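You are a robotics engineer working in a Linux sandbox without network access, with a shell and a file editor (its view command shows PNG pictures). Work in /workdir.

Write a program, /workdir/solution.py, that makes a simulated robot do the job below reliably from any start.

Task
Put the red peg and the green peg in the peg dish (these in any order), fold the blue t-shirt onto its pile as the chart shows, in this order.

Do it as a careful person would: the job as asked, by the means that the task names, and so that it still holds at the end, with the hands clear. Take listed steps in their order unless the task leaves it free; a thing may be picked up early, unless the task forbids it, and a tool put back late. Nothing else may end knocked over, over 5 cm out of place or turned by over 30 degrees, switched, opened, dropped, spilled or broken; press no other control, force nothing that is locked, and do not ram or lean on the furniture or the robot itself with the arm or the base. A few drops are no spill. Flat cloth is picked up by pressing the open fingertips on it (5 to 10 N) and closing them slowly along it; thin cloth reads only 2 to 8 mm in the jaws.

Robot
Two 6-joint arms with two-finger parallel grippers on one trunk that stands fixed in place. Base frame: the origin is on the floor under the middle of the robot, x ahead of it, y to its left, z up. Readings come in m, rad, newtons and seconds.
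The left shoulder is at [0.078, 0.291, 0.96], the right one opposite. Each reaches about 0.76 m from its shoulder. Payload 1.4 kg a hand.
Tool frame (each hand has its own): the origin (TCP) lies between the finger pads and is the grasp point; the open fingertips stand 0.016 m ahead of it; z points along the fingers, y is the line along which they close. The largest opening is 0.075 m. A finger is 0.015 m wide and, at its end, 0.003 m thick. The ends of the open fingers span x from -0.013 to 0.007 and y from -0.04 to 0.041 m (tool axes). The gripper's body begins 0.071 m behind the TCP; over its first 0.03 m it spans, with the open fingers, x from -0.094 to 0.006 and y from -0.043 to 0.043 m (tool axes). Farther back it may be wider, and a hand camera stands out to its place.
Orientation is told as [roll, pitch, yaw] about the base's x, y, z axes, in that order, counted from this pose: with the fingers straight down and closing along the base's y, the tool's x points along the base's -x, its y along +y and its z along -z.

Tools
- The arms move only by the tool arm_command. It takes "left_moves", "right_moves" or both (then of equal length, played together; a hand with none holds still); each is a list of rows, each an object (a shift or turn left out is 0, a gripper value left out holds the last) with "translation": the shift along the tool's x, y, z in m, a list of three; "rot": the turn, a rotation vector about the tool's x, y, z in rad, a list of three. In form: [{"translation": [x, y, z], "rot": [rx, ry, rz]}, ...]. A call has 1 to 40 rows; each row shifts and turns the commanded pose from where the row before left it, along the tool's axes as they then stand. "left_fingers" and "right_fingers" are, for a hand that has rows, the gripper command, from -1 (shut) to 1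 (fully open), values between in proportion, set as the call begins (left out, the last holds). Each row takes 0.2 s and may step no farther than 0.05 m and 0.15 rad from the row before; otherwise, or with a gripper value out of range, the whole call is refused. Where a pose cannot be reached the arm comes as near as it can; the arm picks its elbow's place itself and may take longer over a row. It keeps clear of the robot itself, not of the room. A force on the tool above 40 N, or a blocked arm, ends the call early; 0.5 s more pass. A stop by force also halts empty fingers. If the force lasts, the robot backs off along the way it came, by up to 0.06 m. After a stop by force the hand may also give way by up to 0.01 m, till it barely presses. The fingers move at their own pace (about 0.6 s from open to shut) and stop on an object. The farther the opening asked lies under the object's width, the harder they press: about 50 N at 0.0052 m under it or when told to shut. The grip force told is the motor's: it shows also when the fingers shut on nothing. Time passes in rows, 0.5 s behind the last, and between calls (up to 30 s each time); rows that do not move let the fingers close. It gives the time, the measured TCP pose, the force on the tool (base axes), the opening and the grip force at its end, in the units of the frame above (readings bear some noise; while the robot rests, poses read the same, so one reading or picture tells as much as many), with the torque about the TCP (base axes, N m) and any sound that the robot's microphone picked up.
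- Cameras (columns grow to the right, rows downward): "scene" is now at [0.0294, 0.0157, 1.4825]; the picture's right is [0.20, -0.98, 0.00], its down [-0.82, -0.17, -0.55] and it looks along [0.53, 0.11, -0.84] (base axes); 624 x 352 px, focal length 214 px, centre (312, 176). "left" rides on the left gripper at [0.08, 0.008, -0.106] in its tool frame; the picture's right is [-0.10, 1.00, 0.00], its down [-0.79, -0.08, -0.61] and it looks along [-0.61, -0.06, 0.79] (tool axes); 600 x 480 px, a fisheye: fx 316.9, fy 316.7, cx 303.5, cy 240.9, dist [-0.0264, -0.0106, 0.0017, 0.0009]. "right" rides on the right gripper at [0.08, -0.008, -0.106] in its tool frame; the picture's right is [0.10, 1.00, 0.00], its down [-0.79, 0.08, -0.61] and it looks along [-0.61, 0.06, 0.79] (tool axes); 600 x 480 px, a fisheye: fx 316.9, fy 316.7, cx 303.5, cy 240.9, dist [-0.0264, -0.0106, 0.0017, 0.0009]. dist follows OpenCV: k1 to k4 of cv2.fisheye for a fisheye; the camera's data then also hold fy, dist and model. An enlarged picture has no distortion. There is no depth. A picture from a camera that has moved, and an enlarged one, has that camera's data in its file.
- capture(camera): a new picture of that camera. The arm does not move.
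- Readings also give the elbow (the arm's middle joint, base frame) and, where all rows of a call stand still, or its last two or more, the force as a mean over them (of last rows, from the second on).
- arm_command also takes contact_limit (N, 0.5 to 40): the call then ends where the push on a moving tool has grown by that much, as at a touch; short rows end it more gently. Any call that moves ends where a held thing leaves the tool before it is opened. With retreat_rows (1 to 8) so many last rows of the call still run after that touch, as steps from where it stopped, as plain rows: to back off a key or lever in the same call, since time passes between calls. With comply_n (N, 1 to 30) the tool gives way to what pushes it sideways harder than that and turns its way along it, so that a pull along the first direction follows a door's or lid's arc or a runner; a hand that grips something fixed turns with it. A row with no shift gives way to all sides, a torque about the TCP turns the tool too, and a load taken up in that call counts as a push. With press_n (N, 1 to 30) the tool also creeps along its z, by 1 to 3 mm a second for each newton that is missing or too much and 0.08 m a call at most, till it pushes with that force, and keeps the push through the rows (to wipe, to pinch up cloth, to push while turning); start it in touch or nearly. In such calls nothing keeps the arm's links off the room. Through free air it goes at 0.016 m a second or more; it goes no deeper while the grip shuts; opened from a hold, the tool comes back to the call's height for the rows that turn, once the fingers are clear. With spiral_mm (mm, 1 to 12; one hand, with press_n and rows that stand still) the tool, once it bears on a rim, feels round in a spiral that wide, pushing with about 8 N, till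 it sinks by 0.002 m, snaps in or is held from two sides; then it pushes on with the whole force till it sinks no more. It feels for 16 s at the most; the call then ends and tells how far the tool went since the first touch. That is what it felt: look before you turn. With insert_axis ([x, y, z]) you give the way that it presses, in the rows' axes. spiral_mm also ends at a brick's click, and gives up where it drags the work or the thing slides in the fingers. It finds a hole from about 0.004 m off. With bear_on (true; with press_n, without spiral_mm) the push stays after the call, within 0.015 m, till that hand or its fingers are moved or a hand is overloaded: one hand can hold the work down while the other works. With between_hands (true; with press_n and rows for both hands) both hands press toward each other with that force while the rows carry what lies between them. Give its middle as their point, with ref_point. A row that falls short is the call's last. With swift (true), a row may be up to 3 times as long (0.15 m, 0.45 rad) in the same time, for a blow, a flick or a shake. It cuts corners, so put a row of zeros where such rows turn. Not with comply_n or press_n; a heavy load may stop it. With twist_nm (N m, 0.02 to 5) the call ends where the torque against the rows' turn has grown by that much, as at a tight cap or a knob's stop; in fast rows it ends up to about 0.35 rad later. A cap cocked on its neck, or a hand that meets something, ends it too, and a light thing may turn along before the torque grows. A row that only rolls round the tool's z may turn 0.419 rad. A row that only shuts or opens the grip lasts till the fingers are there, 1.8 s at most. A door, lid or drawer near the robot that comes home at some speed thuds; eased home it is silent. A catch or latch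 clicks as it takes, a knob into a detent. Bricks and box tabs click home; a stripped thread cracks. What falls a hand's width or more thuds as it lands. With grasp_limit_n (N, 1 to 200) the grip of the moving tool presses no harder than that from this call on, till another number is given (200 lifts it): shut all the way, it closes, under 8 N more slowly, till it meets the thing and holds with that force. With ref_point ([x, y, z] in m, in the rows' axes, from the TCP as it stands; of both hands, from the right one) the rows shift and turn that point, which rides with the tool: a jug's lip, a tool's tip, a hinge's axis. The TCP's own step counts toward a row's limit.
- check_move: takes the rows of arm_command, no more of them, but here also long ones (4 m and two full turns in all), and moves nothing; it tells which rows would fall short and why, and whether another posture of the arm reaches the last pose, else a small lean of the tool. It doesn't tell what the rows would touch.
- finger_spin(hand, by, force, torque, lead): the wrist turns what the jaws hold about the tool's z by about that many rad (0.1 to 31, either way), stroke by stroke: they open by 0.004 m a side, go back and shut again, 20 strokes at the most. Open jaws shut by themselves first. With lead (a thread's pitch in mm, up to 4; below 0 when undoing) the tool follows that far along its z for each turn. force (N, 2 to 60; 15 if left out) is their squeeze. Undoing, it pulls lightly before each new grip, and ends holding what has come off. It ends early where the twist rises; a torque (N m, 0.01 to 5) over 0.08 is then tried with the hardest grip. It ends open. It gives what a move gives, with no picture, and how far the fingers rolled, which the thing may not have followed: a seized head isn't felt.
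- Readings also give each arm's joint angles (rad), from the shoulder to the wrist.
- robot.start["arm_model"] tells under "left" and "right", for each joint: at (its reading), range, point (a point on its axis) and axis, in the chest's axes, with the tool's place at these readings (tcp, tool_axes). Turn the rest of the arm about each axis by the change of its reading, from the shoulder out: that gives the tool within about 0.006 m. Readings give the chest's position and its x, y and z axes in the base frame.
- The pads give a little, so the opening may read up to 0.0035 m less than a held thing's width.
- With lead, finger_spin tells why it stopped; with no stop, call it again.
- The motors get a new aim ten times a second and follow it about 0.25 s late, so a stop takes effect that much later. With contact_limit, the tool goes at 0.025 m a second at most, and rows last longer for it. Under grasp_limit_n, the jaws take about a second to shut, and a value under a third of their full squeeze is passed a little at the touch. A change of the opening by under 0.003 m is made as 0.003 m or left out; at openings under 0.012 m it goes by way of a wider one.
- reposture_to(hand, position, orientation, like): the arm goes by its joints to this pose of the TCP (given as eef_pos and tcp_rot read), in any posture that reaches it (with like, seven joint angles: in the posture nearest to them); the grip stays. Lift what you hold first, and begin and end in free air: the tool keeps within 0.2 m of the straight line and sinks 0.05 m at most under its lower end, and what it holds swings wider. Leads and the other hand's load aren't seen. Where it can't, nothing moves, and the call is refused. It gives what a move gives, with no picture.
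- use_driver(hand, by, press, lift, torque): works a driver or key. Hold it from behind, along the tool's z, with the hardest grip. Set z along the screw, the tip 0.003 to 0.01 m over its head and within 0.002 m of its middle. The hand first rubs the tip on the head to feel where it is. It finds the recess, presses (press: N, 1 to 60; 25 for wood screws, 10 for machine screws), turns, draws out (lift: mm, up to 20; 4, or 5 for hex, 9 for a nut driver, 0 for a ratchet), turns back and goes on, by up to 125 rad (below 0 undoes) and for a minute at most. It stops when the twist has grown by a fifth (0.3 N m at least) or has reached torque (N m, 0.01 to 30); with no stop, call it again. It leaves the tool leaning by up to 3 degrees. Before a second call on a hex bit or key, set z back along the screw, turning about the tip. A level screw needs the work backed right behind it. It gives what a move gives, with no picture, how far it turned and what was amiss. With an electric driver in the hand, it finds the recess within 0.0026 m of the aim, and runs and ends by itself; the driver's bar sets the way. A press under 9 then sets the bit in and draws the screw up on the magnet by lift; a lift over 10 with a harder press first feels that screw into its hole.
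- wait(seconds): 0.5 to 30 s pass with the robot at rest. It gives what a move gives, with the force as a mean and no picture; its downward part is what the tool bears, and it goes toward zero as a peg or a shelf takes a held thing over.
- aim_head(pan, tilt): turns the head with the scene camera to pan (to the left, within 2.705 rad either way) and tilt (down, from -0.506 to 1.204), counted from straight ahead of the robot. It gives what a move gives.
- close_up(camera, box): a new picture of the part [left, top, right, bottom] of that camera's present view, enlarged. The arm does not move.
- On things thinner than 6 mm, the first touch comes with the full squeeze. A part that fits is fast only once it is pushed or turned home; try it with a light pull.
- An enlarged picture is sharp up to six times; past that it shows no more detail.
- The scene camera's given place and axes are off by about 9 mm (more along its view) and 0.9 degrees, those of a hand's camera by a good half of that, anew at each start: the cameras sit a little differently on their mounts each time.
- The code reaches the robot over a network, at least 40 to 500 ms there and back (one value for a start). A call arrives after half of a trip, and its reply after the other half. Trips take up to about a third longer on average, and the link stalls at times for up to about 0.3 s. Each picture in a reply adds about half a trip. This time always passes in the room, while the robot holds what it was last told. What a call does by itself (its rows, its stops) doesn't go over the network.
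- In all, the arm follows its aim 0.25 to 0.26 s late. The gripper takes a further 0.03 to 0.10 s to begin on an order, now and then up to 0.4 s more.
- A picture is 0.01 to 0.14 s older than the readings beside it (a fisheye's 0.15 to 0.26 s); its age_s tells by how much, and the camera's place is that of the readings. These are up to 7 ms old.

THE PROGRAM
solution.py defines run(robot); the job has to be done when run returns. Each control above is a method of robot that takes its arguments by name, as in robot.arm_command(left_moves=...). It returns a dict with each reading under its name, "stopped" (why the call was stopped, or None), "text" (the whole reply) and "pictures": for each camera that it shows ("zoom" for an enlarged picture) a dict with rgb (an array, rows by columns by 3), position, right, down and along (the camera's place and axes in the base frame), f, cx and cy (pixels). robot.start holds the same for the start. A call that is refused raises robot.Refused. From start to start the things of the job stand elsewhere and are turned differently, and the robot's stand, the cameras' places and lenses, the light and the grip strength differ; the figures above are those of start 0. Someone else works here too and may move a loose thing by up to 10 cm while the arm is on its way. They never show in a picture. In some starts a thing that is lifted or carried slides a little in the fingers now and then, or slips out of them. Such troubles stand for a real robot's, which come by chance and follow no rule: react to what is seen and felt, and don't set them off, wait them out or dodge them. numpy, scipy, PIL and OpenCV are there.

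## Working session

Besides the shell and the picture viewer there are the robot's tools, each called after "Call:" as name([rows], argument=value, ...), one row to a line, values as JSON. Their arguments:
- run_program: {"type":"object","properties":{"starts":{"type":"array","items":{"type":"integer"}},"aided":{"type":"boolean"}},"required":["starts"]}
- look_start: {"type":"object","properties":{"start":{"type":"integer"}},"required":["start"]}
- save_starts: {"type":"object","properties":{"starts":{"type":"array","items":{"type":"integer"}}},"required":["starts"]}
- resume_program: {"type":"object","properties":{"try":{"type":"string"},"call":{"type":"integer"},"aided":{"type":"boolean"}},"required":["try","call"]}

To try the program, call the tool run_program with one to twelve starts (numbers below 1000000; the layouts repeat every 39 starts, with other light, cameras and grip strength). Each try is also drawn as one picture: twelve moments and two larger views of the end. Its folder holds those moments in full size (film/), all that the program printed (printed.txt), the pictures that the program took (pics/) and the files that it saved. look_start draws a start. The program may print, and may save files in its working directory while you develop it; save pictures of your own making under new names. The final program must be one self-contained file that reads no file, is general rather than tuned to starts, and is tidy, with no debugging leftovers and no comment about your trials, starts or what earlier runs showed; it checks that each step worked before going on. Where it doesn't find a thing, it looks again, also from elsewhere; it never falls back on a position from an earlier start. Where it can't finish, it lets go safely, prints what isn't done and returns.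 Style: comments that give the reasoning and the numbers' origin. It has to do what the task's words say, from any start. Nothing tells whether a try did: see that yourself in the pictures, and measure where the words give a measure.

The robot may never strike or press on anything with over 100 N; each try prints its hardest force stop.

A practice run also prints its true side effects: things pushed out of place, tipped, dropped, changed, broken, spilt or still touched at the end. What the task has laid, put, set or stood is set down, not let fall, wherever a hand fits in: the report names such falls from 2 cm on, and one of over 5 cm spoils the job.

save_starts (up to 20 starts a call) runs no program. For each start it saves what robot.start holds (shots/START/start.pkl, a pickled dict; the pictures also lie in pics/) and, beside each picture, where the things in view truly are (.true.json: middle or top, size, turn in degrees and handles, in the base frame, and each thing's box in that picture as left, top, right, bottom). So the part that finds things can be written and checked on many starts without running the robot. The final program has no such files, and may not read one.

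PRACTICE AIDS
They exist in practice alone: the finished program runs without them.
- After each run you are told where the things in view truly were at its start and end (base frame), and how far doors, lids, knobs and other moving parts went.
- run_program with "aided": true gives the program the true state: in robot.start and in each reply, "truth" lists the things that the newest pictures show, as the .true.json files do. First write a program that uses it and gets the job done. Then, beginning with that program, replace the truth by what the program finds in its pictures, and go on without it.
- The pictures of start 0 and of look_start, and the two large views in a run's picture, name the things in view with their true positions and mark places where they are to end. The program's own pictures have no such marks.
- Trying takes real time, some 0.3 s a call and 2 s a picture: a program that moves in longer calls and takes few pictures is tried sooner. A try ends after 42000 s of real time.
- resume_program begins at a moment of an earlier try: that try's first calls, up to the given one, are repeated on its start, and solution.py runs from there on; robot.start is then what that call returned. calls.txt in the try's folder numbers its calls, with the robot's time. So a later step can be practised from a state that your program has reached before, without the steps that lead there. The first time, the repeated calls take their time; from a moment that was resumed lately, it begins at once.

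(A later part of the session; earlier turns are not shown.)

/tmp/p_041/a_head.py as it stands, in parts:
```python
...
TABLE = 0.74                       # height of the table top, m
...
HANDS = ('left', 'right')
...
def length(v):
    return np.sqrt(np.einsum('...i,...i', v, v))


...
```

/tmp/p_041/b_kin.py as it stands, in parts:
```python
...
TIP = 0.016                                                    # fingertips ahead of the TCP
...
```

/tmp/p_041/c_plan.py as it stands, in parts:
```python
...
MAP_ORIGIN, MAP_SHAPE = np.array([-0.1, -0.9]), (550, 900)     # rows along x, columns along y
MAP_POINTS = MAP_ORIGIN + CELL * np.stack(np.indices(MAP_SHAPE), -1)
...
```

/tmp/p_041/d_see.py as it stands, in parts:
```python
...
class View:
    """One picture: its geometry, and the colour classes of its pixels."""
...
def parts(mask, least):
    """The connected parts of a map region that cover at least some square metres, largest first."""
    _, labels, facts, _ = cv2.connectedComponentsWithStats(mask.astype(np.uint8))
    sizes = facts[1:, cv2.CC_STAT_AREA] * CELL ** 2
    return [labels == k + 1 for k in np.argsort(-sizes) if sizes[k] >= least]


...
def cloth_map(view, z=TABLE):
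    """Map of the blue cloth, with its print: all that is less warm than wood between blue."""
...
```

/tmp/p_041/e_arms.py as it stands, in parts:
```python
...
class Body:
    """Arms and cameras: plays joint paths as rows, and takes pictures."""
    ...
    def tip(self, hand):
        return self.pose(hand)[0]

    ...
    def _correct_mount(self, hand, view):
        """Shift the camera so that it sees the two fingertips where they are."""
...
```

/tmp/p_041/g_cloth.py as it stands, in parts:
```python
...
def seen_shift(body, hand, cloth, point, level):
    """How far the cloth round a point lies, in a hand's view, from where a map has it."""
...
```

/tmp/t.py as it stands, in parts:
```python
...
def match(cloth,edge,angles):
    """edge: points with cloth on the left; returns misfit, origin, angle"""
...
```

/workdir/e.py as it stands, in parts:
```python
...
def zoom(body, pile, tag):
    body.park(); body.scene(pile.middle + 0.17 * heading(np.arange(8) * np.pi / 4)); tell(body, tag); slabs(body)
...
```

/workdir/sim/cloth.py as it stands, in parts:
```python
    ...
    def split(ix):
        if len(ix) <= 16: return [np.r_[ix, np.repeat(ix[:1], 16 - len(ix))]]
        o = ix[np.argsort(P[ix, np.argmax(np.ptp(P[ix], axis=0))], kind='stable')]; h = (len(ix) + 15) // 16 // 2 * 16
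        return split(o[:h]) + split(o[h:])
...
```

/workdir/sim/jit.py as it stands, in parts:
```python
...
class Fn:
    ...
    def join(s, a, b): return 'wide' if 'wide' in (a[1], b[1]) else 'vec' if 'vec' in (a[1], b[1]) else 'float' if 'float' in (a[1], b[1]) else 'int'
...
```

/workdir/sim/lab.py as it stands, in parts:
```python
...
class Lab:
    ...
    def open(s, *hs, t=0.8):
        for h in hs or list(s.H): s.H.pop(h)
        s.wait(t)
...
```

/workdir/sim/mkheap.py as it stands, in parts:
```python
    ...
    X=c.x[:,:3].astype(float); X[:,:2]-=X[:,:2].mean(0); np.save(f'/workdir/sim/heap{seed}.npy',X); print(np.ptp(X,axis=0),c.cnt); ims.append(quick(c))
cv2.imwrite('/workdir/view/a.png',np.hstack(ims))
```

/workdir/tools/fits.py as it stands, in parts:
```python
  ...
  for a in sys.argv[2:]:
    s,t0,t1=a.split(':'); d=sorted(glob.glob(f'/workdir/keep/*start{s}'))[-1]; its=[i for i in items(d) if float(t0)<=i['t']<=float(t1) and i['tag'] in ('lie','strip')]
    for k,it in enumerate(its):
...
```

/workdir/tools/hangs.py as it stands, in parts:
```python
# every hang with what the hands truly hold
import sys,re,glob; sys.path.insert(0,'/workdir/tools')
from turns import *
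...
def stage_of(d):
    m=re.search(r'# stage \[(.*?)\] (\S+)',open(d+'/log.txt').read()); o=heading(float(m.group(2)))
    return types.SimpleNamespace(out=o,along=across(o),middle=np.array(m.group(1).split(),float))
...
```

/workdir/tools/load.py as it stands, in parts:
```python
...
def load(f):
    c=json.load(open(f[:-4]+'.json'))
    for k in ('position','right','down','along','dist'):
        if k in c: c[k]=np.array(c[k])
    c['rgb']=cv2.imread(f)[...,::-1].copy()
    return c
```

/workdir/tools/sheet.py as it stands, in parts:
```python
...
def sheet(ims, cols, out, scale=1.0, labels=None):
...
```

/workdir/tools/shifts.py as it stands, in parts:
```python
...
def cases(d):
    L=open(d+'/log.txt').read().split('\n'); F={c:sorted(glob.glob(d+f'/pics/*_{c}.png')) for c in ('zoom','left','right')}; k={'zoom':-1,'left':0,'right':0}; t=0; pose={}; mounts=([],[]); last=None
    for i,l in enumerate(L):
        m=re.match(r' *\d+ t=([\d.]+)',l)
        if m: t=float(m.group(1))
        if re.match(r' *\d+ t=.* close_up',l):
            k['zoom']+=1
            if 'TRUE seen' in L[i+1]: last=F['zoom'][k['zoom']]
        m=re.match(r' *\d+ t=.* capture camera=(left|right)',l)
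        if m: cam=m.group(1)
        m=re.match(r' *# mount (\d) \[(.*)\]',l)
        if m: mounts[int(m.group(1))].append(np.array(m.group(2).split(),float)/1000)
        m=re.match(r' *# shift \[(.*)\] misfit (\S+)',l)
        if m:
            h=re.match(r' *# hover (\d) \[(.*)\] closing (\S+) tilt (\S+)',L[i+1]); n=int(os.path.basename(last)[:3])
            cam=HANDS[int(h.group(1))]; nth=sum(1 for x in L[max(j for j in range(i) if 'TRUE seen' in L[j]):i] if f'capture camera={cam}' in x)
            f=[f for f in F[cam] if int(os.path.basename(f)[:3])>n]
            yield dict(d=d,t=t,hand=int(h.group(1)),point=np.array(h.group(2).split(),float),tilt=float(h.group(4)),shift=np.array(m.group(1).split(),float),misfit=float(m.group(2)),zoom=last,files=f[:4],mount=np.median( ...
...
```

```bash
cd /workdir; cat p/c_plan.py; cat p/b_kin.py | head -60; cat tools/dev.py
```

```text
# ---------------------------------------------------------------- maps and motion planning
CELL = 0.002                                     # side of a map cell, m
MAP_ORIGIN, MAP_SHAPE = np.array([-0.1, -0.9]), (550, 900)     # rows along x, columns along y
MAP_POINTS = MAP_ORIGIN + CELL * np.stack(np.indices(MAP_SHAPE), -1)
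# The trunk's shoulder plate, with the 0.017 m that the robot itself keeps from it.
PLATE = np.array([[-0.3, -0.427, 0.853], [0.174, 0.427, 0.912]])
MARGIN = 0.012                                   # covers the arms' lag and reading errors
ROOMY = 0.045                                    # the clearance that is kept where it costs little
BOTH = np.array([LEFT, RIGHT])


def sample(field, xy):
    cells = np.moveaxis((np.asarray(xy)[..., :2] - MAP_ORIGIN) / CELL, -1, 0)
    flat = ndimage.map_coordinates(field, cells.reshape(2, -1), float, order=1, mode='nearest')
    return flat.reshape(cells.shape[1:])


def distance_to(mask):
    """Distance of each map cell from a region, below zero inside it."""
    outside, inside = (cv2.distanceTransform(m.astype(np.uint8), cv2.DIST_L2, 5)
                       for m in (mask == 0, mask != 0))
    return np.clip((outside - inside) * CELL, -1, 1)


def box_distance(excess):
    return length(np.maximum(excess, 0)) + np.minimum(excess.max(-1), 0)


class Room:
    """What the arms keep clear of: table, trunk, and named blocks that stand on the table."""

    def __init__(self):
        self.blocks = {}
        self.touched = ()                 # the blocks that are being worked on, and are not avoided
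        self.wider = np.zeros(2)          # further distance to keep from the room, and between the arms

    def put(self, name, mask, top):
        self.blocks[name] = (distance_to(mask), top)

    @contextlib.contextmanager
    def touching(self, *names):
        self.touched = names
        try:
            yield
        finally:
            self.touched = ()

    def clearance(self, balls):
        """Free space round each ball; the two finger balls may touch the table."""
        free = box_distance(np.abs(balls - PLATE.mean(0)) - np.ptp(PLATE, axis=0) / 2)
        free[..., 2:] = np.minimum(free[..., 2:], balls[..., 2:, 2] - TABLE)
        for name, (field, top) in self.blocks.items():
            if name not in self.touched:
                free = np.minimum(free, box_distance(np.stack([sample(field, balls), balls[..., 2] - top], -1)))
        return free - RADII


def arm_gaps(a, b):
    """Free space between each ball of one arm and each of the other."""
    square = (np.sum(a * a, -1)[..., :, None] + np.sum(b * b, -1)[..., None, :]
              - 2 * a @ np.swapaxes(b, -1, -2))
    return np.sqrt(np.maximum(square, 0)) - ARM_RADII[:, None] - ARM_RADII


def refine(room, path, fixed, points, axes, pull, twist):
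    """Bend a joint path (steps, hands, joints) toward wanted tips and axes (Gauss-Newton).

    pull and twist weigh the points and axes; what is marked fixed stays. The weights put
    joint ranges and clearance first, then the points, the axes and smoothness. Returns the
    path and its worst fault in metres: a point missed, or a ball far inside the margin.
    """
    steps = len(path)
    loose = np.repeat(~fixed.ravel(), 6)
    change = np.diff(np.eye(steps), axis=0)
    smooth = np.kron(0.03 ** 2 * change.T @ change, np.diag([1, 1, 1, 0.4, 0.4, 0.3] * 2))
    probes = 1e-4 * np.vstack([np.zeros(12), np.eye(12)]).reshape(13, 1, 2, 6)

    def errors(q, wider=room.wider):
        tip, now, balls = forward(BOTH, q)
        gaps = arm_gaps(balls[..., 0, :, :], balls[..., 1, :, :]) - wider[1] - MARGIN / 2     # both arms stray
        free = np.minimum(room.clearance(balls) - wider[0], np.stack([gaps.min(-1), gaps.min(-2)], -2))
        turn = (now - axes) * twist[..., None, None]
        return np.concatenate([pull[..., None] * (tip - points),
                               -2 * beyond(MARGIN - free) - 0.15 * beyond(ROOMY - free),
                               turn[..., 1], turn[..., 2],
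                               2 * (q - np.clip(q, JOINT_MIN, JOINT_MAX))], -1)

    def cost(q):
        return np.sum(errors(q) ** 2) + q.ravel() @ smooth @ q.ravel()

    worst, damping = cost(path), 1e-3
    for _ in range(30):
        error = errors(path + probes).reshape(13, steps, -1)
        slope = np.moveaxis(error[1:] - error[0], 0, 1) / 1e-4
        normal = smooth.copy()
        for k, block in enumerate(slope @ np.swapaxes(slope, 1, 2)):
            normal[12 * k:12 * k + 12, 12 * k:12 * k + 12] += block
        descent = -(slope @ error[0][..., None]).ravel() - smooth @ path.ravel()
        normal, before = normal[np.ix_(loose, loose)], worst
        for _ in range(7):
            trial = path.copy()
            trial.reshape(-1)[loose] += np.linalg.solve(normal + damping * np.eye(len(normal)),
                                                        descent[loose])
            if (value := cost(trial)) < worst:
                path, worst, damping = trial, value, damping / 4
                break
            damping = damping * 6 + 1e-5
        if before - worst < 0.003 * before:
            break
    path = np.where(fixed[..., None], path, np.clip(path, JOINT_MIN - 0.02, JOINT_MAX + 0.02))
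    error = errors(path, (0, 0))
    fault = np.maximum(length(error[..., :3]) * (pull >= 1), -error[..., 3:3 + len(RADII)].min(-1) / 2)
    return path, np.max(fault * ~fixed)


def plan_transit(room, start, goals, height=TABLE + 0.115):
    """A path to joint goals {hand: q} that climbs steeply and crosses above the heap."""
    end = np.array([goals.get(hand, start[hand]) for hand in BOTH])
    share = 0.5 - 0.5 * np.cos(np.linspace(0, np.pi, 14))
    path = start + share[:, None, None] * (end - start)
    points, axes, _ = forward(BOTH, path)
    ramps = [points[k, :, 2] + 3 * length((points - points[k])[..., :2]) for k in (0, -1)]
    points[..., 2] = np.maximum(points[..., 2], np.minimum(height, np.minimum(*ramps)))
    fixed = np.tile([hand not in goals for hand in BOTH], (len(path), 1))
    fixed[[0, -1]] = True
    weights = np.ones(fixed.shape)
    return refine(room, path, fixed, points, axes, 0.2 * weights, 0.01 * weights)


def plan_carry(room, start, tracks, turns=None, twist=0.012):
    """A path on which tips follow {hand: points} and keep their axes, or take on {hand: axes}."""
    steps = 1 + len(next(iter(tracks.values())))
    path = np.tile(start, (steps, 1, 1))
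    points, axes, _ = forward(BOTH, path)
    fixed = np.ones((steps, 2), bool)
    for hand, track in tracks.items():
        points[1:, hand], fixed[1:, hand] = track, False
    for hand, end in (turns or {}).items():
        if end.ndim == 2:
            turn = Rotation.from_matrix(end @ axes[0, hand].T).as_rotvec()
            end = Rotation.from_rotvec(np.linspace(0 * turn, turn, steps)[1:]).as_matrix() @ axes[0, hand]
        axes[1:, hand] = end
    weights = np.ones(fixed.shape)
    # The search ends in the nearest hollow, so it begins at the wanted poses, or else at the start.
    wanted = np.clip(np.unwrap(inverse(BOTH, points, axes), axis=0), JOINT_MIN, JOINT_MAX)
    best = refine(room, np.where(fixed[..., None], path, wanted), fixed, points, axes, weights, twist * weights)
    if best[1] > MARGIN / 2:
        best = min(best, refine(room, path, fixed, points, axes, weights, twist * weights), key=lambda plan: plan[1])
    return best


def grips(room, hand, point, closing, slack, max_tilt, spin=0.0, lean=0.0):
    """Poses with both fingertips level at a point, best first: their costs and joints.

    closing is the wanted direction of the jaws' travel, and slack how far it may be off;
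    max_tilt is passed only where nothing else reaches.
    The wrist keeps room for a later spin about the upright. With a lean it also stands out from
    the robot, and one fingertip is higher than the other.
    """
    off, flip, tilt = (a.ravel() for a in np.meshgrid(
        np.linspace(-1, 1, 15), (-0.5 * np.pi, 0.5 * np.pi), np.linspace(-1, 1, 19) * (max_tilt + 0.225)))
    axes = leaned(tool_axes(closing + off * slack + flip, tilt), np.array([lean, 0.0]))
    tip = point + np.outer(np.abs(axes[:, 2, :2]) @ [0.007, 0.02], UP)
    q = inverse(hand, np.stack([tip, tip + 0.04 * UP]), axes)
    spare = np.minimum(q - JOINT_MIN, JOINT_MAX - q).min((0, 2))
    free = room.clearance(forward(hand, q[0])[2]).min(-1)
    cost = (0.5 * off ** 2 + 4 * tilt ** 2 + 25 * beyond(np.abs(tilt) - max_tilt) + 0.05 * q[0, :, 5] ** 2
            + 2 * beyond(0.15 - spare) + 30 * beyond(2 * MARGIN - free) + 100 * beyond(MARGIN - free)
            + 10 * beyond(np.abs(q[0, :, 5] + SIDE[hand] * spin) - JOINT_MAX[5]))
    order = [k for k in np.argsort(cost) if spare[k] > 0 and free[k] > MARGIN / 2]
    return cost[order], q[0, order]


def shifted(hand, q, by):
    """The joints for the pose of q moved by a vector."""
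    tip, axes, _ = forward(hand, q)
    return inverse(hand, tip + by, axes)


def best_pair(options, rises, wider):
    """Of each hand's grips the cheapest two that keep the arms apart.

    That also holds when they are lifted by their rises, and when either hand trails the other upward.
    """
    if not all(len(cost) for cost, _ in options):
        return None
    costs, poses = zip(*([a[::len(a) // 130 + 1] for a in option] for option in options))
    shares = ([0, 1, 0.4, 0], [0, 1, 0, 0.4])
    balls = [forward(hand, np.stack([shifted(hand, q, share * rises[hand] * UP) for share in shares[hand]], 1))[2]
             .astype(np.float32) for hand, q in enumerate(poses)]
    gap = np.array([arm_gaps(left, balls[RIGHT]).min((1, 2, 3)) for left in balls[LEFT]]) - wider
    cost = costs[LEFT][:, None] + costs[RIGHT] + 15 * beyond(ROOMY - gap) + 100 * beyond(2 * MARGIN - gap)
    i, j = np.unravel_index(np.argmin(np.where(gap > 0, cost, np.inf)), cost.shape)
    note('pair gap', gap[i, j] + wider, 'cost', cost[i, j])  #dev
    return (poses[LEFT][i], poses[RIGHT][j]) if gap[i, j] > 0 else None


# ---------------------------------------------------------------- kinematics
# The lengths and ranges are those of robot.start["arm_model"], in closed form: a waist,
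# three parallel pitch joints, a sideways lean and a roll whose axis misses the fingers.
# All places of a hand in this program are those of its tip, the middle between the fingertips.
SIDE = np.array([1.0, -1.0])
WAIST = np.array([[0.06, 0.3, 0.96], [0.06, -0.3, 0.96]])
SHOULDER, UPPER_ARM, FOREARM, WRIST, ELBOW_ZERO = 0.02, 0.264, 0.2523, 0.0739, 0.2401
TIP = 0.016                                                    # fingertips ahead of the TCP
WRIST_TO_TIP = np.array([0.044, 0.0, 0.1664 + TIP])
# The ranges less 0.06 rad for corrections; the elbow also stays 0.3 rad short of straight.
JOINT_MIN = np.array([-2.52, -1.47, ELBOW_ZERO + 0.3, -1.47, 0.1, -2.0])
JOINT_MAX = np.array([2.95, 2.0, 2.99, 1.47, 3.04, 2.0])
STIFFNESS = np.array([80.0, 80.0, 80.0, 10.0, 10.0, 10.0])    # N m/rad, torque over lag
DOWN = np.diag([-1.0, 1.0, -1.0])                              # tool axes at roll = pitch = yaw = 0
FULL_OPENING = 0.075
# Balls that cover an arm: a place, the radius toward the room (below zero if it does not count
# there), and that toward the other arm, which also covers what check_move keeps apart.
# First fingers, body, wrist and hand camera, as x, y, z in tool axes.
TOOL_BALLS = np.array(
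    [[0, 0, 0, 0.014, 0.022], [-0.008, 0, -0.025, 0.025, 0.031], [-0.025, 0, -0.05, 0.035, 0.032]]
    + [[x, side * y, z, *radii] for side in SIDE for x, y, z, *radii in (
        [-0.078, 0.028, -0.085, 0.022, 0.022], [-0.044, 0.028, -0.085, 0.022, 0.022],
        [-0.01, 0.028, -0.085, 0.022, 0.022], [-0.114, 0.075, -0.073, -0.03, -0.008])]
    + [[-0.044, 0, -0.125, 0.034, 0.034], [-0.044, 0, -0.166, 0.038, 0.038],
       [0.08, 0, -0.106, 0.018, 0.022], [0.035, 0, -0.12, 0.018, 0.018]]) - [0, 0, TIP, 0, 0]
# Then the wrist's motor and the forearm, along and across their links.
WRIST_BALLS = np.array([[-0.023, -0.083, -0.03, 0.028], [0.027, -0.076, -0.03, 0.028]])
FOREARM_BALLS = np.array([[0, 0, 0.04, 0.052], [0.063, 0, 0.04, 0.042], [0.126, 0, 0.04, 0.036],
                          [0.189, 0, 0.04, 0.036], [0.252, 0, 0.04, 0.049], [0.041, -0.063, -0.03, 0.069]])
RADII, ARM_RADII = np.vstack([balls[:, -2:] for balls in (TOOL_BALLS, WRIST_BALLS, FOREARM_BALLS)]).T


def forward(hand, q):
    """Tip, tool axes and ball centres for joint angles; hand may be an array of hands."""
    side = SIDE[hand][..., None]
    waist, shoulder, elbow, pitch, lean, roll = np.moveaxis(q, -1, 0)[..., None]
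    out = at_height(heading(-(side * waist)[..., 0]), 0.0)

    def link(angle):
        return np.sin(angle) * out + np.cos(angle) * UP

    pitch, lean, roll = shoulder + elbow + pitch, side * (lean - np.pi / 2), -side * roll
    first = WAIST[hand] + SHOULDER * out + UPPER_ARM * link(shoulder)
    forearm = [link(shoulder + elbow - ELBOW_ZERO + turn) for turn in (0, np.pi / 2)]
    ahead, aside, back = link(pitch), at_height(across(out), 0.0), link(pitch + np.pi / 2)
    z = np.cos(lean) * ahead + np.sin(lean) * aside
    y = np.cos(lean) * aside - np.sin(lean) * ahead
    axes = np.stack([np.cos(roll) * back + np.sin(roll) * y,
                     np.cos(roll) * y - np.sin(roll) * back, z], -1)
    wrist = first + FOREARM * forearm[0] + WRIST * ahead
    tip = wrist + axes @ WRIST_TO_TIP
    balls = np.concatenate([tip[..., None, :] + TOOL_BALLS[:, :3] @ np.swapaxes(axes, -1, -2),
                            wrist[..., None, :] + WRIST_BALLS[:, :2] @ np.stack([z, back], -2),
                            first[..., None, :] + FOREARM_BALLS[:, :2] @ np.stack(forearm, -2)], -2)
    return tip, axes, balls


def inverse(hand, tip, axes):
    """Joint angles for tool poses; a pose beyond reach gives a straight elbow."""
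    side, wrist = SIDE[hand], tip - axes @ WRIST_TO_TIP - WAIST[hand]
# ---- development only
import time as _time, builtins as _b, pickle as _pk, traceback as _tb
np.set_printoptions(precision=3, suppress=True, linewidth=220)
_log = open('log.txt', 'w')
_T0 = _time.time(); CAP = 55; import os as _os, re as _re; START = int(_re.findall(r'\d+', _os.getcwd())[-1])
def note(*a): _b.print('   #', *[round(float(x), 4) if isinstance(x, (float, np.floating)) else x for x in a], file=_log, flush=True)
def dump(name, img): cv2.imwrite(name + '.png', img)
class Spy:
    def __init__(s, r): s.r = r; s.start = r.start; s.Refused = r.Refused; s.n = 0; s.body = None; s.truth = r.start.get('truth'); s.cpu = _time.process_time()
    def __getattr__(s, name):
        def call(**kw):
            if _time.time() - _T0 > CAP * 60: raise TimeoutError('dev cap')
            t = _time.time(); cpu = _time.process_time() - s.cpu; r = getattr(s.r, name)(**kw); s.n += 1; s.truth = r.get('truth', s.truth)
            hs = [h for h in HANDS if h + '_moves' in kw and h + '_eef_pos' in r]
            msg = f"{s.n:3d} t={r.get('t')} cpu {cpu:.1f} real {_time.time() - t:.0f} {name} " + ' '.join(f'{k}={len(v) if "moves" in k else round(v, 2) if isinstance(v, float) else v}' for k, v in kw.items())
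            for h in hs: msg += f"\n      {h[0]} p={np.array(r[h + '_eef_pos'])} F={r[h + '_contact_force']} w={r[h + '_gripper_width']}"
            for l in r['text'].split('\n'):
                if l and not l.startswith(('t:', 'chest', 'head', 'left_', 'right_', 'left joints allow', 'right joints allow', 'stops so far')) and name not in ('capture', 'close_up'): msg += '\n      !! ' + l[:600]
            _b.print(msg, file=_log, flush=True); s.cpu = _time.process_time(); return r
        return call
def true(body, name='blue t-shirt'):
    return next((t for t in body.robot.truth or [] if t['name'] == name and 'centre' in t), None)
_send0 = Body._send
def _send1(s, path, hands, opening, **o):
    ok = _send0(s, path, hands, opening, **o)
    note('lag mm', *[((s.pose(h)[0] - forward(h, s.aim[h])[0]) * 1000).round(0) for h in hands], 'mrad', *[((s.aim[h] - s.joints()[h]) * 1000).round(0) for h in hands]); return ok
Body._send = _send1
_run = run
def run(robot):
    try: main(Spy(robot))
    except Exception: note(_tb.format_exc())
def look(body, tag):
    p = np.array([body.tip(h) for h in BOTH if np.abs(body.aim[h] - PARK[h]).max() > 0.2]); m = p.mean(0)
    c = body.wide.pixels(m - UP * max(m[2] - TABLE - 0.04, 0) / 2 + [0.04, 0, 0]); r = np.array([110, 62]) * (1.4 if m[2] > 1.05 else 1.0)
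    body.robot.close_up(camera='scene', box=np.clip([c - r, c + r], 0, [624, 352]).astype(int).ravel().tolist()); tell(body, tag)
def tell(body, tag):
    t = true(body); note('TRUE', tag, t and {k: t.get(k) for k in ('own_corners', 'neck', 'lies_open', 'top_z', 'size', 'centre', 'yaw')}, 'tips', body.tip(0), body.tip(1))
PEEK = False
def peek(body, hands):
    if PEEK:
        for h in hands: body.robot.capture(camera=HANDS[h])
def resumed(robot):
    robot.start = dict(robot.start); robot.start['pictures'] = {h: robot.capture(camera=h)['pictures'][h] for h in HANDS}
    return Body(robot)
def slabs(body): note('TRUE', [(t['name'][:6], t['centre'], t.get('yaw', t.get('turn_deg'))) for t in body.robot.truth or [] if t['name'] in ('folded blue t-shirt', 'peg dish') and 'centre' in t])
```

```bash
cd /workdir; cat > /tmp/tp.py <<'E'
import sys,re,glob,cv2,numpy as np
sys.path.insert(0,'/workdir/tools'); import prog
tiles=[]
for s in sys.argv[1:]:
    d=sorted(glob.glob(f'/workdir/keep/*start{s}'))[-1]; L=open(d+'/log.txt').read().split('\n')
    caps=[(i,l.split('camera=')[1]) for i,l in enumerate(L) if re.match(r' *\d+ t=.* capture camera=(left|right)',l)]
    files={h:sorted(glob.glob(d+f'/pics/*_{h}.png')) for h in('left','right')}
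    end=next(i for i,l in enumerate(L) if 'TRUE pinched' in l); beg=max(i for i,l in enumerate(L[:end]) if '# box' in l)
    for h in('left','right'):
        idx=[i for i,c in caps if c==h]; fs=files[h][-len(idx):] if len(files[h])==len(idx)+1 else None
        print(s,h,len(idx),len(files[h]))
        sel=[k for k,i in enumerate(idx) if beg<i<end]
        if fs is None: continue
        for k in sel[:3]+[None]*(3-len(sel[:3])):
            im=np.zeros((220,224,3),np.uint8) if k is None else cv2.resize(cv2.imread(fs[k])[110:440,135:471],(224,220))
            if k is not None: cv2.putText(im,f'{s} {h} {k}',(2,12),0,0.45,(0,255,255),1)
            tiles.append(im)
prog.sheet(tiles,6,'/workdir/view/a.png',1)
E
python /tmp/tp.py 160 167 175 181 192; ls keep/041_start160/pics | tail -30
```

```text
160 left 17 18
160 right 16 17
167 left 19 20
167 right 17 18
175 left 15 16
175 right 12 13
181 left 16 17
181 right 12 13
192 left 17 18
192 right 15 16
258_zoom.json
258_zoom.png
259_left.json
259_left.png
260_right.json
260_right.png
262_zoom.json
262_zoom.png
266_left.json
266_left.png
267_right.json
267_right.png
269_zoom.json
269_zoom.png
271_left.json
271_left.png
272_right.json
272_right.png
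278_zoom.json
278_zoom.png
282_zoom.json
282_zoom.png
287_zoom.json
287_zoom.png
291_zoom.json
291_zoom.png
295_zoom.json
295_zoom.png
296_zoom.json
296_zoom.png
```

View /workdir/view/a.png

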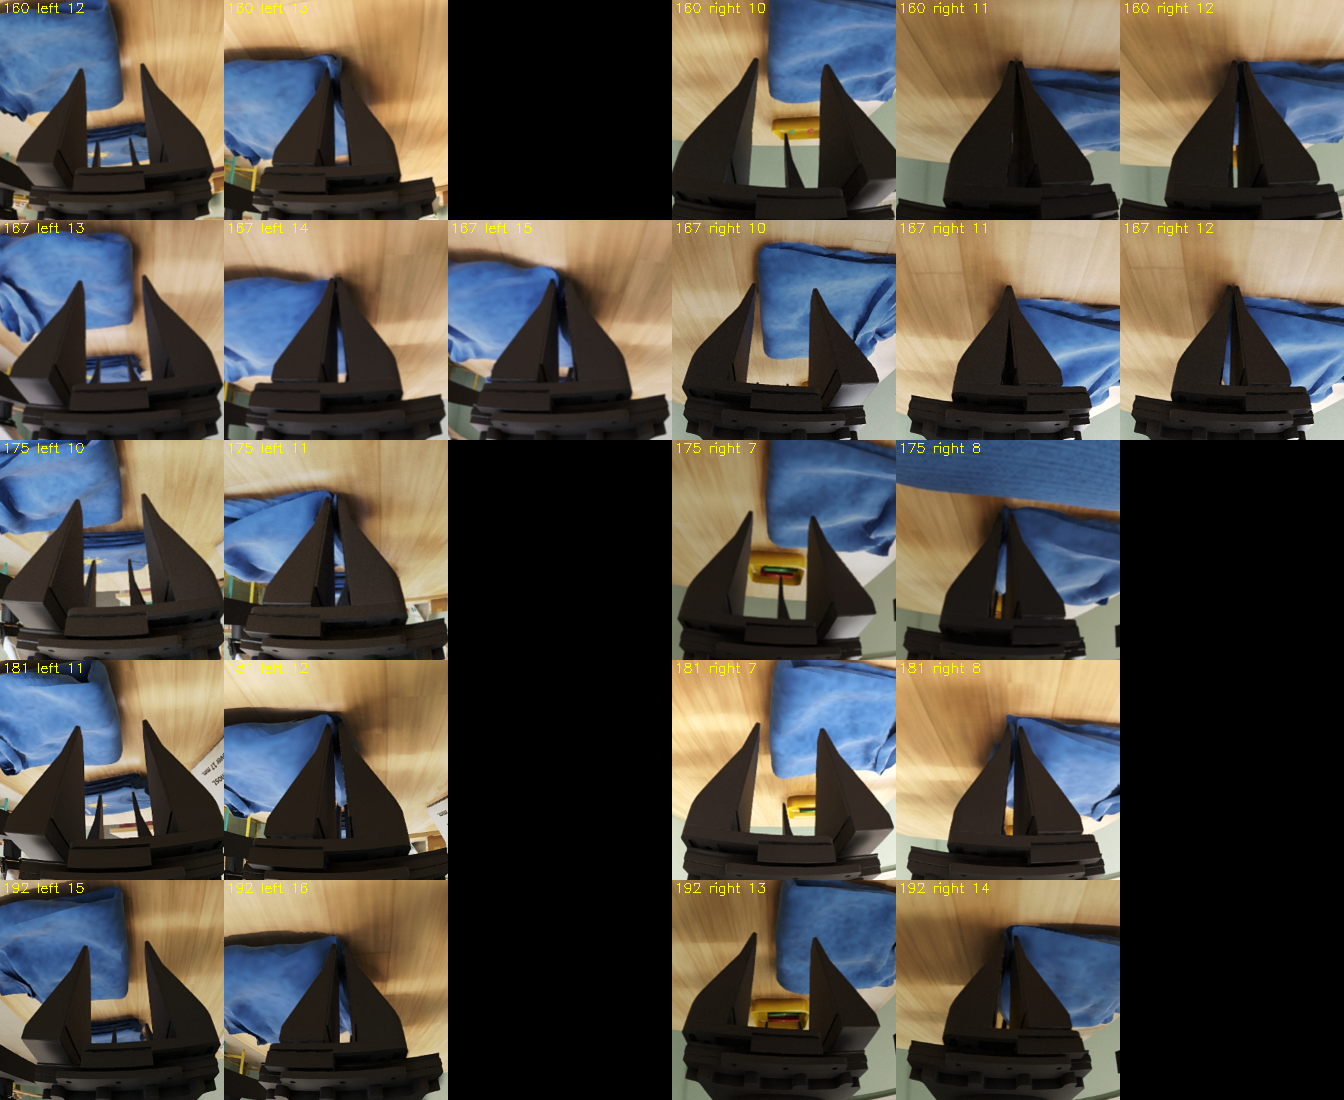

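```bash
cd /workdir; sed -n 1,135p p/d_see.py; cat tools/load.py tools/prog.py; cat keep/041_start160/pics/266_left.json
```

```text
# ---------------------------------------------------------------- seeing
class View:
    """One picture: its geometry, and the colour classes of its pixels."""

    def __init__(self, picture):
        self.rgb = np.asarray(picture['rgb'])
        self.position = np.array(picture['position'], float)
        self.axes = np.array([picture[k] for k in ('right', 'down', 'along')], float)
        self.focal = np.array([picture['f'], picture.get('fy', picture['f'])])
        self.centre = np.array([picture['cx'], picture['cy']])
        self.fisheye = picture['dist'] if picture.get('model') == 'fisheye' else None
        # Logarithms of colour ratios do not change with shade; the 6 calms dark pixels.
        red, green, blue = np.moveaxis(
            np.log(cv2.GaussianBlur(self.rgb.astype(np.float32), (0, 0), 0.7) + 6), -1, 0)
        r, b = red - green, blue - green
        self.warmth, self.light = r - b, np.maximum(np.maximum(red, green), blue)
        self.vivid = np.abs(r)
        # Wood reads r = 0 to 0.2 and b = -0.1 to -0.4; each limit is about half way to a thing.
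        lit = self.light > np.log(30)
        self.red = lit & (r + 0.5 * b > 0.25) & (r > 0.35)
        self.green = lit & (r < -0.12) & (b < -0.2) & (r + b < -0.5)
        self.yellow = lit & (b < -0.9) & (np.abs(r - 0.1) < 0.3)
        self.blue = lit & (b - r > 0.42) & (b > 0.08)
        # The printed sun is paler than the dish, but has blue all round it.
        within_blue = ndimage.binary_fill_holes(ndimage.binary_dilation(self.blue, iterations=2))
        self.sun = within_blue & (b < -0.55) & (np.abs(r - 0.1) < 0.3)

    def _radius(self, angle):
        if self.fisheye is None:
            return np.tan(np.minimum(angle, 1.5))
        return angle * np.polyval(np.r_[self.fisheye[::-1], 1], angle ** 2)

    def pixels(self, points):
        local = (points - self.position) @ self.axes.T
        off_axis = length(local[..., :2]) + 1e-9
        scale = self._radius(np.arctan2(off_axis, local[..., 2])) / off_axis
        return self.centre + self.focal * local[..., :2] * scale[..., None]

    def rays(self, pixels):
        offset = (np.asarray(pixels, float) - self.centre) / self.focal
        table = np.linspace(0, 1.4, 400)
        angle = np.interp(length(offset), self._radius(table), table)
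        return at_height(unit(offset) * np.sin(angle)[..., None], np.cos(angle)) @ self.axes

    def cast(self, pixels, z):
        """Where the pixels' rays meet the level z."""
        rays = self.rays(pixels)
        return (self.position + rays * (z - self.position[2]) / np.minimum(rays[..., 2:], -0.02))[..., :2]

    def on_level(self, z, *images, points=MAP_POINTS):
        """Pixel images laid out as maps, as if all they show lay at the level z."""
        where = np.clip(self.pixels(at_height(points, z)), -9, 9999).astype(np.float32)
        maps = [cv2.remap(image.astype(np.float32), where, None, cv2.INTER_LINEAR) for image in images]
        return [m > 0.5 if image.dtype == bool else m for m, image in zip(maps, images)]


def disc(radius):
    return cv2.getStructuringElement(cv2.MORPH_ELLIPSE, (2 * round(radius / CELL) + 1,) * 2)


def grown(mask, by):
    """A map region grown by some metres, or shrunk if they are below zero."""
    return (cv2.dilate if by > 0 else cv2.erode)(mask.astype(np.uint8), disc(abs(by))) > 0


def area(mask):
    return np.count_nonzero(mask) * CELL ** 2


def parts(mask, least):
    """The connected parts of a map region that cover at least some square metres, largest first."""
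    _, labels, facts, _ = cv2.connectedComponentsWithStats(mask.astype(np.uint8))
    sizes = facts[1:, cv2.CC_STAT_AREA] * CELL ** 2
    return [labels == k + 1 for k in np.argsort(-sizes) if sizes[k] >= least]


def outline(mask):
    """The outer border of a region's largest part, anticlockwise, in metres."""
    borders = cv2.findContours(mask.astype(np.uint8), cv2.RETR_EXTERNAL, cv2.CHAIN_APPROX_NONE)[0]
    return MAP_ORIGIN + CELL * max(borders, key=cv2.contourArea)[:, 0, ::-1]


def polygon(corners):
    cells = np.round(16 * (np.asarray(corners) - MAP_ORIGIN) / CELL).astype(np.int32)
    return cv2.fillPoly(np.zeros(MAP_SHAPE, np.uint8), [cells[:, ::-1]], 1, shift=4) > 0


def hull(mask):
    return polygon(cv2.convexHull(MAP_POINTS[mask].astype(np.float32))[:, 0])


def rectangle(mask):
    """Middle, size (short, long) and direction of the long side of the least box round a region."""
    middle, size, degrees = cv2.minAreaRect(MAP_POINTS[mask].astype(np.float32))
    return np.array(middle), np.sort(size), np.radians(degrees + 90 * (size[0] < size[1]))


def box_of(mask, up):
    """Middle, direction, width and length of a boxy region that lies within 0.35 rad of a direction.

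    The outermost 2 % at each side do not count, so that a small tip does not move the box.
    """
    ups = heading(bearing(up) + np.linspace(-0.35, 0.35, 71))
    axes = np.stack([across(ups), ups], 1)
    low, high = np.percentile(axes @ MAP_POINTS[mask].T, [2, 98], axis=-1)
    best = np.argmin(ndimage.uniform_filter1d(np.prod(high - low, -1), 7))
    return (low + high)[best] / 2 @ axes[best], ups[best], *(high - low)[best] / 0.96


def straight_side(mask, outward):
    """A point on the longest straight piece of a region's border that faces about outward,
    that piece's own normal, and its length."""
    border = outline(mask)
    normals = -across(unit(np.roll(border, -5, 0) - np.roll(border, 5, 0)))
    border = border[(normals @ outward > 0.85) & ((border - MAP_POINTS[mask].mean(0)) @ outward > 0)]
    if len(border) < 10:
        return MAP_POINTS[mask].mean(0), outward, 0.0
    reach = heading(bearing(outward) + np.linspace(-0.3, 0.3, 41)) @ border.T
    on_line = (np.abs(reach[:, ::3, None] - reach[:, None]) < 0.004).reshape(-1, len(border))
    points = border[on_line[np.argmax(on_line.sum(1))]]
    normal = np.linalg.eigh(np.cov(points.T))[1][:, 0]
    normal *= np.sign(normal @ outward)
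    return points.mean(0) + CELL / 2 * normal, normal, len(points) * CELL


def along_border(corners, step):
    """Points at even steps on the lines through some corners."""
    way = np.r_[0, np.cumsum(length(np.diff(corners, axis=0)))]
    return np.stack([np.interp(np.arange(0, way[-1], step), way, a) for a in np.transpose(corners)], -1)


def fit_shape(mask, shape, middle, angle, span, swing):
    """Shift and turn points, from a guessed pose, till they lie on a region's border.

    Returns their root mean square distance from it, and the pose. No point counts for more
import json, glob, numpy as np, cv2, sys
sys.path.insert(0,'/workdir/src')
def load(f):
    c=json.load(open(f[:-4]+'.json'))
    for k in ('position','right','down','along','dist'):
        if k in c: c[k]=np.array(c[k])
    c['rgb']=cv2.imread(f)[...,::-1].copy()
    return c
import glob,sys,json,numpy as np,cv2
sys.path.insert(0,'/workdir/tools')
from load import load
from sheet import sheet
np.set_printoptions(precision=3,suppress=True,linewidth=200)
def source(upto='z'): return ''.join(open(f).read() for f in sorted(glob.glob('/workdir/p/[a-z]_*.py')) if f.split('/')[-1][0]<=upto)
def use(g,upto='z'): exec(compile(source(upto),'prog','exec'),g)
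def things(n): return sum((json.load(open(f'/workdir/shots/{n%39}/pics/000_{c}.true.json'))['things'] for c in ('scene','left','right')),[])
def clear():
    out={}
    for d in sorted(glob.glob('/workdir/runs/005*')+glob.glob('/workdir/runs/009*')):
        out[int(d.split('start')[1])]=sorted(glob.glob(d+'/pics/*_scene.png'))[1]
    return out
def show(m): 
    m=m if m.ndim==3 else np.repeat(m[...,None].astype(np.uint8)*255,3,2)
    return np.ascontiguousarray(m[::-1,::-1,::-1])
{"position": [0.2343, -0.0148, 0.9256], "right": [0.8158, 0.0697, 0.574], "down": [-0.4167, -0.6174, 0.6671], "along": [0.4009, -0.7836, -0.4747], "f": 316.9, "cx": 303.5, "cy": 240.9, "fy": 316.7, "dist": [-0.0264, -0.0106, 0.0017, 0.0009], "model": "fisheye", "age_s": 0.239}
```

```bash
cd /workdir; cat > /tmp/tq.py <<'E'
import sys,re,glob,cv2,types,numpy as np
sys.path.insert(0,'/workdir/tools'); import prog
from load import load
G=globals(); prog.use(G,'h'); N=[]
def note(*a): N.append(a)
CAM={0:([0.08,0.008,-0.106],[[-0.10,1,0],[-0.79,-0.08,-0.61],[-0.61,-0.06,0.79]]),1:([0.08,-0.008,-0.106],[[0.10,1,0],[-0.79,0.08,-0.61],[-0.61,0.06,0.79]])}
def pose_of(p,h):
    A=np.array([p[k] for k in('right','down','along')]); B=np.array(CAM[h][1]); U,_,V=np.linalg.svd(A.T@B); R=U@V
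    return p['position']-R@CAM[h][0]+TIP*R[:,2],R
tiles=[]
for d in sys.argv[1:]:
    s=d.split('start')[1]; L=open(d+'/log.txt').read().split('\n')
    if not any('TRUE pinched' in l for l in L): continue
    caps=[(i,l.split('camera=')[1].split()[0]) for i,l in enumerate(L) if re.match(r' *\d+ t=.* (capture|close_up) camera=',l)]
    end=next(i for i,l in enumerate(L) if 'TRUE pinched' in l); beg=max(i for i,l in enumerate(L[:end]) if '# box' in l)
    zooms=[i for i,l in enumerate(L) if re.match(r' *\d+ t=.* close_up',l)]; zf=sorted(glob.glob(d+'/pics/*zoom.png'))
    k=max(k for k,i in enumerate(zooms) if i<beg and any('# package' in l for l in L[i:i+4]))
    v=View(load(zf[k])); mid=np.array([float(x) for x in re.search(r'\[(.*?)\]',L[beg]).group(1).split()])
    cloth=min(parts(cloth_map(v,TABLE+0.012),0.006),key=lambda m:length(MAP_POINTS[m].mean(0)-mid))
    for h,name in enumerate(HANDS):
        idx=[i for i,c in caps if c==name]; fs=sorted(glob.glob(d+f'/pics/*_{name}.png'))[-len(idx):]
        point=next(np.array([float(x) for x in re.search(r'\[(.*?)\]',l).group(1).split()]) for l in L[beg:end] if f'hover {h}' in l)
        sh=[(np.array([float(x) for x in re.search(r'\[(.*?)\]',L[i-1]).group(1).split()])) for i,l in enumerate(L[:end]) if f'# hover {h}' in l]
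        mounts=[np.array([float(x) for x in re.search(r'\[(.*?)\]',l).group(1).split()])/1000 for l in L[:end] if f'# mount {h}' in l]
        guess=np.median(sh[-6:-1],0); out=[]
        for k,i in enumerate(idx):
            if not beg<i<end: continue
            p=load(fs[k]); tip,R=pose_of(p,h)
            b=Body.__new__(Body); b.pose=lambda hh:(tip,R); b.opening=lambda hh:0.004 if out else 0.04; b.mounts={h:list(mounts)}; b.offset=lambda hh:guess
            view=b._correct_mount(h,View(p)); b.hand_view=lambda hh:view; b.room=types.SimpleNamespace(blocks={'pile':(np.ones(MAP_SHAPE),0)})
            f=seen_shift(b,h,cloth,point,TABLE+0.012 if not out else tip[2]+0.004)
            out.append(f"{f*1000//1} tip-pt {(tip[:2]-point-f)*1000//1} z{tip[2]:.3f}")
        print(d[5:],h,'guess',guess*1000//1,'|',' | '.join(out),[l.split()[2+h] for l in L[beg:end] if 'reads' in l or 'REPINCH' in l])
E
python /tmp/tq.py keep/04[01]_* keep/039*; grep -B1 "# hover 1" keep/041_start167/log.txt | grep -v "^--" | paste - - | cut -c1-150
```

```text
040_start126 0 guess [-23.  -4.] | [-21. -10.] tip-pt [-2.  5.] z0.823 | [-25. -10.] tip-pt [-16.   6.] z0.741 ['0.0049', '0.0049', '0.0049']
040_start126 1 guess [-12.  -1.] | [-16.  -5.] tip-pt [ 0. 10.] z0.822 | [-22. -11.] tip-pt [-11.   2.] z0.746 | [-10.   1.] tip-pt [-12.  -4.] z0.745 | [-24.   7.] tip-pt [-16.   0.] z0.746 ['0.0021', '0.0026', '0.0044']
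040_start131 0 guess [-6. -8.] | [ -8. -12.] tip-pt [-1.  1.] z0.822 | [-6. -2.] tip-pt [-15.  -6.] z0.746 ['0.0049', '0.0049', '0.0049']
040_start131 1 guess [2. 2.] | [ 0. -2.] tip-pt [ 1. 10.] z0.824 | [6. 0.] tip-pt [-4. -9.] z0.744 | [0. 4.] tip-pt [-7. -5.] z0.744 | [-8.  8.] tip-pt [-14.   1.] z0.745 ['0.0014', '0.0019', '0.0043']
041_start160 0 guess [  5. -22.] | [  1. -22.] tip-pt [ 7. -4.] z0.824 | [ -5. -12.] tip-pt [-7. -5.] z0.746 ['0.0058', '0.0058']
041_start160 1 guess [  5. -19.] | [ 11. -21.] tip-pt [-10.   6.] z0.818 | [  7. -21.] tip-pt [ 4. -5.] z0.744 | [  5. -19.] tip-pt [-7.  1.] z0.744 ['0.0016', '0.0038']
041_start167 0 guess [ 6. -8.] | [  8. -14.] tip-pt [-7. 18.] z0.815 | [14.  0.] tip-pt [-8.  4.] z0.741 | [0. 8.] tip-pt [-8. -8.] z0.742 ['0.0021', '0.0063', '0.0063']
041_start167 1 guess [ 1. -6.] | [19. 12.] tip-pt [-17. -19.] z0.820 | [15.  6.] tip-pt [  5. -13.] z0.744 | [11. 10.] tip-pt [  7. -10.] z0.745 | [13. 12.] tip-pt [-9. -1.] z0.746 ['0.0', '0.0021', '0.0015']
041_start175 0 guess [-14.  -7.] | [-22.  -5.] tip-pt [ 7. -4.] z0.823 | [-28.   7.] tip-pt [-7. -5.] z0.745 ['0.0048']
041_start175 1 guess [-19.   1.] | [-19.  -7.] tip-pt [-3. 12.] z0.824 | [-5. 33.] tip-pt [-22. -46.] z0.746 ['0.0046']
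041_start181 0 guess [0. 7.] | [-16.   3.] tip-pt [14.  2.] z0.820 | [-10.  11.] tip-pt [-8. -4.] z0.745 ['0.0048']
041_start181 1 guess [-3.  9.] | [-3. 11.] tip-pt [-4.  4.] z0.819 | [-15.   2.] tip-pt [-1.  8.] z0.747 ['0.0042']
041_start192 0 guess [-13.   3.] | [-19.  -3.] tip-pt [6. 6.] z0.823 | [-21.   3.] tip-pt [-11.   0.] z0.744 ['0.0051']
041_start192 1 guess [-9. -4.] | [-17.   8.] tip-pt [ 6. -5.] z0.823 | [-19.  -6.] tip-pt [-10.   8.] z0.749 ['0.0058']
039_start79 0 guess [-13.   2.] | [-29.  -2.] tip-pt [14. -2.] z0.823 | [-25.   0.] tip-pt [-16.   4.] z0.743 ['0.0047']
039_start79 1 guess [-10.   7.] | [-10.   7.] tip-pt [-4.  9.] z0.822 | [ 4. 43.] tip-pt [-25. -38.] z0.747 ['0.0044']
039_start81 0 guess [-8. -8.] | [-10.  -8.] tip-pt [-2. -3.] z0.821 | [-16.   0.] tip-pt [-7. -5.] z0.745 ['0.005']
039_start81 1 guess [-14.  -4.] | [-22.  -2.] tip-pt [1. 2.] z0.825 | [-20. -16.] tip-pt [-13.  11.] z0.751 ['0.0058']
039_start85 0 guess [-22. -10.] | [-24.  -6.] tip-pt [  5. -11.] z0.818 | [-28.  -2.] tip-pt [-9. -5.] z0.744 ['0.004']
039_start85 1 guess [-22.  -8.] | [-26.  -8.] tip-pt [1. 4.] z0.830 | [-22.  28.] tip-pt [-18. -40.] z0.746 ['0.0051']
   # shift [ 0.012 -0.004] misfit 0.0334	   # hover 1 [0.514 0.002] closing 12.8571 tilt 0.225
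   # shift [ 0.01  -0.002] misfit 0.039	   # hover 1 [ 0.554 -0.162] closing -154.9822 tilt 0.0
   # shift [0.004 0.   ] misfit 0.014	   # hover 1 [ 0.476 -0.149] closing -168.9992 tilt 0.0
   # shift [ 0.001 -0.001] misfit 0.0116	   # hover 1 [ 0.43  -0.192] closing 174.8434 tilt 0.0
   # shift [ 0.    -0.005] misfit 0.0104	   # hover 1 [ 0.427 -0.208] closing 174.9007 tilt 0.0
   # shift [ 0.    -0.006] misfit 0.0088	   # hover 1 [ 0.425 -0.206] closing 175.0726 tilt 0.0
   # shift [ 0.003 -0.008] misfit 0.0106	   # hover 1 [ 0.484 -0.207] closing 179.427 tilt 0.0
   # shift [ 0.013 -0.011] misfit 0.0255	   # hover 1 [ 0.441 -0.217] closing 135.7548 tilt 0.225
   # shift [0.019 0.012] misfit 0.0289	   # hover 1 [0.475 0.049] closing 175.4163 tilt 0.3
```

```bash
cd /workdir; for s in 160 181 167; do echo == $s; awk '/TRUE ONPILE/{f=1} f' keep/041_start$s/log.txt | grep -E "push|# pile|TRUE \[|^      [lr] p|!!" | cut -c1-190; done; python - <<'E'
import sys,glob,cv2,numpy as np
sys.path.insert(0,'/workdir/tools'); import prog
fs=sorted(glob.glob('/workdir/keep/041_start160/pics/*'+'.png'))[-10:]; print(fs)
prog.sheet([cv2.resize(cv2.imread(f),(440,300)) for f in fs[:9]],3,'/workdir/view/a.png',1)
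E
```

```text
== 160
      l p=[0.305 0.004 0.883] F=[-0.2, 1.7, 1.8] w=0.0746
      r p=[ 0.305 -0.358  0.879] F=[0.1, -0.4, 0.9] w=0.0749
      l p=[0.163 0.473 1.034] F=[-0.6, -2.1, -3.3] w=0.0746
      r p=[ 0.164 -0.47   1.036] F=[1.4, 0.1, -1.8] w=0.0749
   # push pile side 3 slant 0.25 way 0.22 turn 0.0 expect [ 0.499 -0.38 ] hand 1 opening 0.075 short None
      r p=[ 0.373 -0.05   0.861] F=[-4.0, -3.7, -0.3] w=0.0749
      r p=[ 0.462 -0.267  0.861] F=[0.3, 0.6, -1.0] w=0.0749
      r p=[ 0.161 -0.473  1.041] F=[1.0, -0.1, 0.8] w=0.0749
   # pile [ 0.477 -0.364] 3.1966 misfit 0.007
   # push pile side 0 slant 0.125 way 0.042 turn -3.6055 expect [ 0.519 -0.357] hand 1 opening 0.075 short None
      r p=[ 0.325 -0.357  0.862] F=[3.1, -1.8, 1.2] w=0.0749
      r p=[ 0.383 -0.347  0.856] F=[-0.4, -0.3, -2.2] w=0.0749
      r p=[ 0.16  -0.465  1.045] F=[-1.5, 0.7, -2.8] w=0.0749
   # pile [ 0.483 -0.363] 2.4558 misfit 0.0078
   # push pile side 0 slant 0.125 way 0.042 turn -3.6055 expect [ 0.524 -0.358] hand 1 opening 0.075 short 0.03
      r p=[ 0.336 -0.353  0.862] F=[3.9, -1.0, 0.8] w=0.0749
      r p=[ 0.413 -0.339  0.858] F=[-0.2, 0.0, -2.5] w=0.0749
      r p=[ 0.159 -0.47   1.041] F=[1.4, -0.2, -2.5] w=0.0749
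   # pile [ 0.492 -0.362] 0.9989 misfit 0.0098
   # push pile side 0 slant 0.125 way 0.0318 turn -2.7354 expect [ 0.524 -0.358] hand 1 opening 0.075 short 0.03
      r p=[ 0.343 -0.349  0.858] F=[0.8, -1.1, 0.7] w=0.0749
      r p=[ 0.415 -0.343  0.856] F=[0.4, -0.3, -2.2] w=0.0749
      r p=[ 0.159 -0.473  1.038] F=[-0.4, 0.2, -2.1] w=0.0749
   # pile [ 0.494 -0.362] -0.3042 misfit 0.01
   # push pile side 0 slant 0.125 way 0.0318 turn 0.0 expect [ 0.525 -0.358] hand 1 opening 0.075 short 0.03
      r p=[ 0.349 -0.378  0.858] F=[2.0, -0.8, 1.0] w=0.0749
      r p=[ 0.417 -0.369  0.858] F=[-0.3, 1.2, -1.7] w=0.0749
      r p=[ 0.156 -0.473  1.034] F=[0.8, 0.0, -2.2] w=0.0749
   # pile [ 0.549 -0.362] 1.1282 misfit 0.0104
   # TRUE [('peg di', [0.446, 0.405, 0.755], -170.0)]
== 181
      l p=[ 0.302 -0.009  0.883] F=[2.0, -1.1, 1.0] w=0.075
      r p=[ 0.307 -0.372  0.88 ] F=[0.1, -1.8, 0.7] w=0.0748
      l p=[0.157 0.47  1.034] F=[-1.5, -1.6, -3.5] w=0.075
      r p=[ 0.163 -0.467  1.038] F=[-0.5, 1.0, -1.0] w=0.0748
   # push pile side 3 slant 0.125 way 0.1669 turn 0.0 expect [ 0.469 -0.349] hand 1 opening 0.075 short None
      r p=[ 0.377 -0.066  0.866] F=[-4.7, -4.2, -1.5] w=0.0748
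      r p=[ 0.435 -0.236  0.858] F=[-0.2, 0.5, -1.5] w=0.0748
      r p=[ 0.163 -0.473  1.04 ] F=[0.8, -0.1, -0.2] w=0.0748
   # pile [ 0.463 -0.357] 6.3593 misfit 0.0077
   # TRUE [('peg di', [0.429, 0.435, 0.755], -90.0), ('folded', [0.455, -0.347, 0.771], -82.0), ('folded', [0.468, -0.344, 0.75], -83.0)]
== 167
      l p=[ 0.288 -0.014  0.875] F=[-0.2, -0.2, 0.3] w=0.0747
      r p=[ 0.293 -0.385  0.881] F=[1.1, -0.4, 1.1] w=0.075
      l p=[0.154 0.471 1.047] F=[-0.7, -3.3, -2.8] w=0.0747
      r p=[ 0.172 -0.476  1.042] F=[-1.6, 0.4, -2.1] w=0.075
   # push pile side 1 slant 0.0 way 0.042 turn 0.0 expect [ 0.39  -0.158] hand 1 opening 0.075 short None
      r p=[ 0.422 -0.331  0.857] F=[-0.6, -0.2, 0.8] w=0.075
      r p=[ 0.417 -0.28   0.857] F=[2.0, 0.0, -2.4] w=0.075
      r p=[ 0.171 -0.475  1.044] F=[2.0, -2.0, 2.1] w=0.075
   # pile [ 0.39  -0.144] 15.7432 misfit 0.0105
   # TRUE [('peg di', [0.359, 0.469, 0.755], 2.0), ('folded', [0.39, -0.177, 0.771], -77.0)]
['/workdir/keep/041_start160/pics/267_right.png', '/workdir/keep/041_start160/pics/269_zoom.png', '/workdir/keep/041_start160/pics/271_left.png', '/workdir/keep/041_start160/pics/272_right.png', '/workdir/keep/041_start160/pics/278_zoom.png', '/workdir/keep/041_start160/pics/282_zoom.png', '/workdir/keep/041_start160/pics/287_zoom.png', '/workdir/keep/041_start160/pics/291_zoom.png', '/workdir/keep/041_start160/pics/295_zoom.png', '/workdir/keep/041_start160/pics/296_zoom.png']
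```

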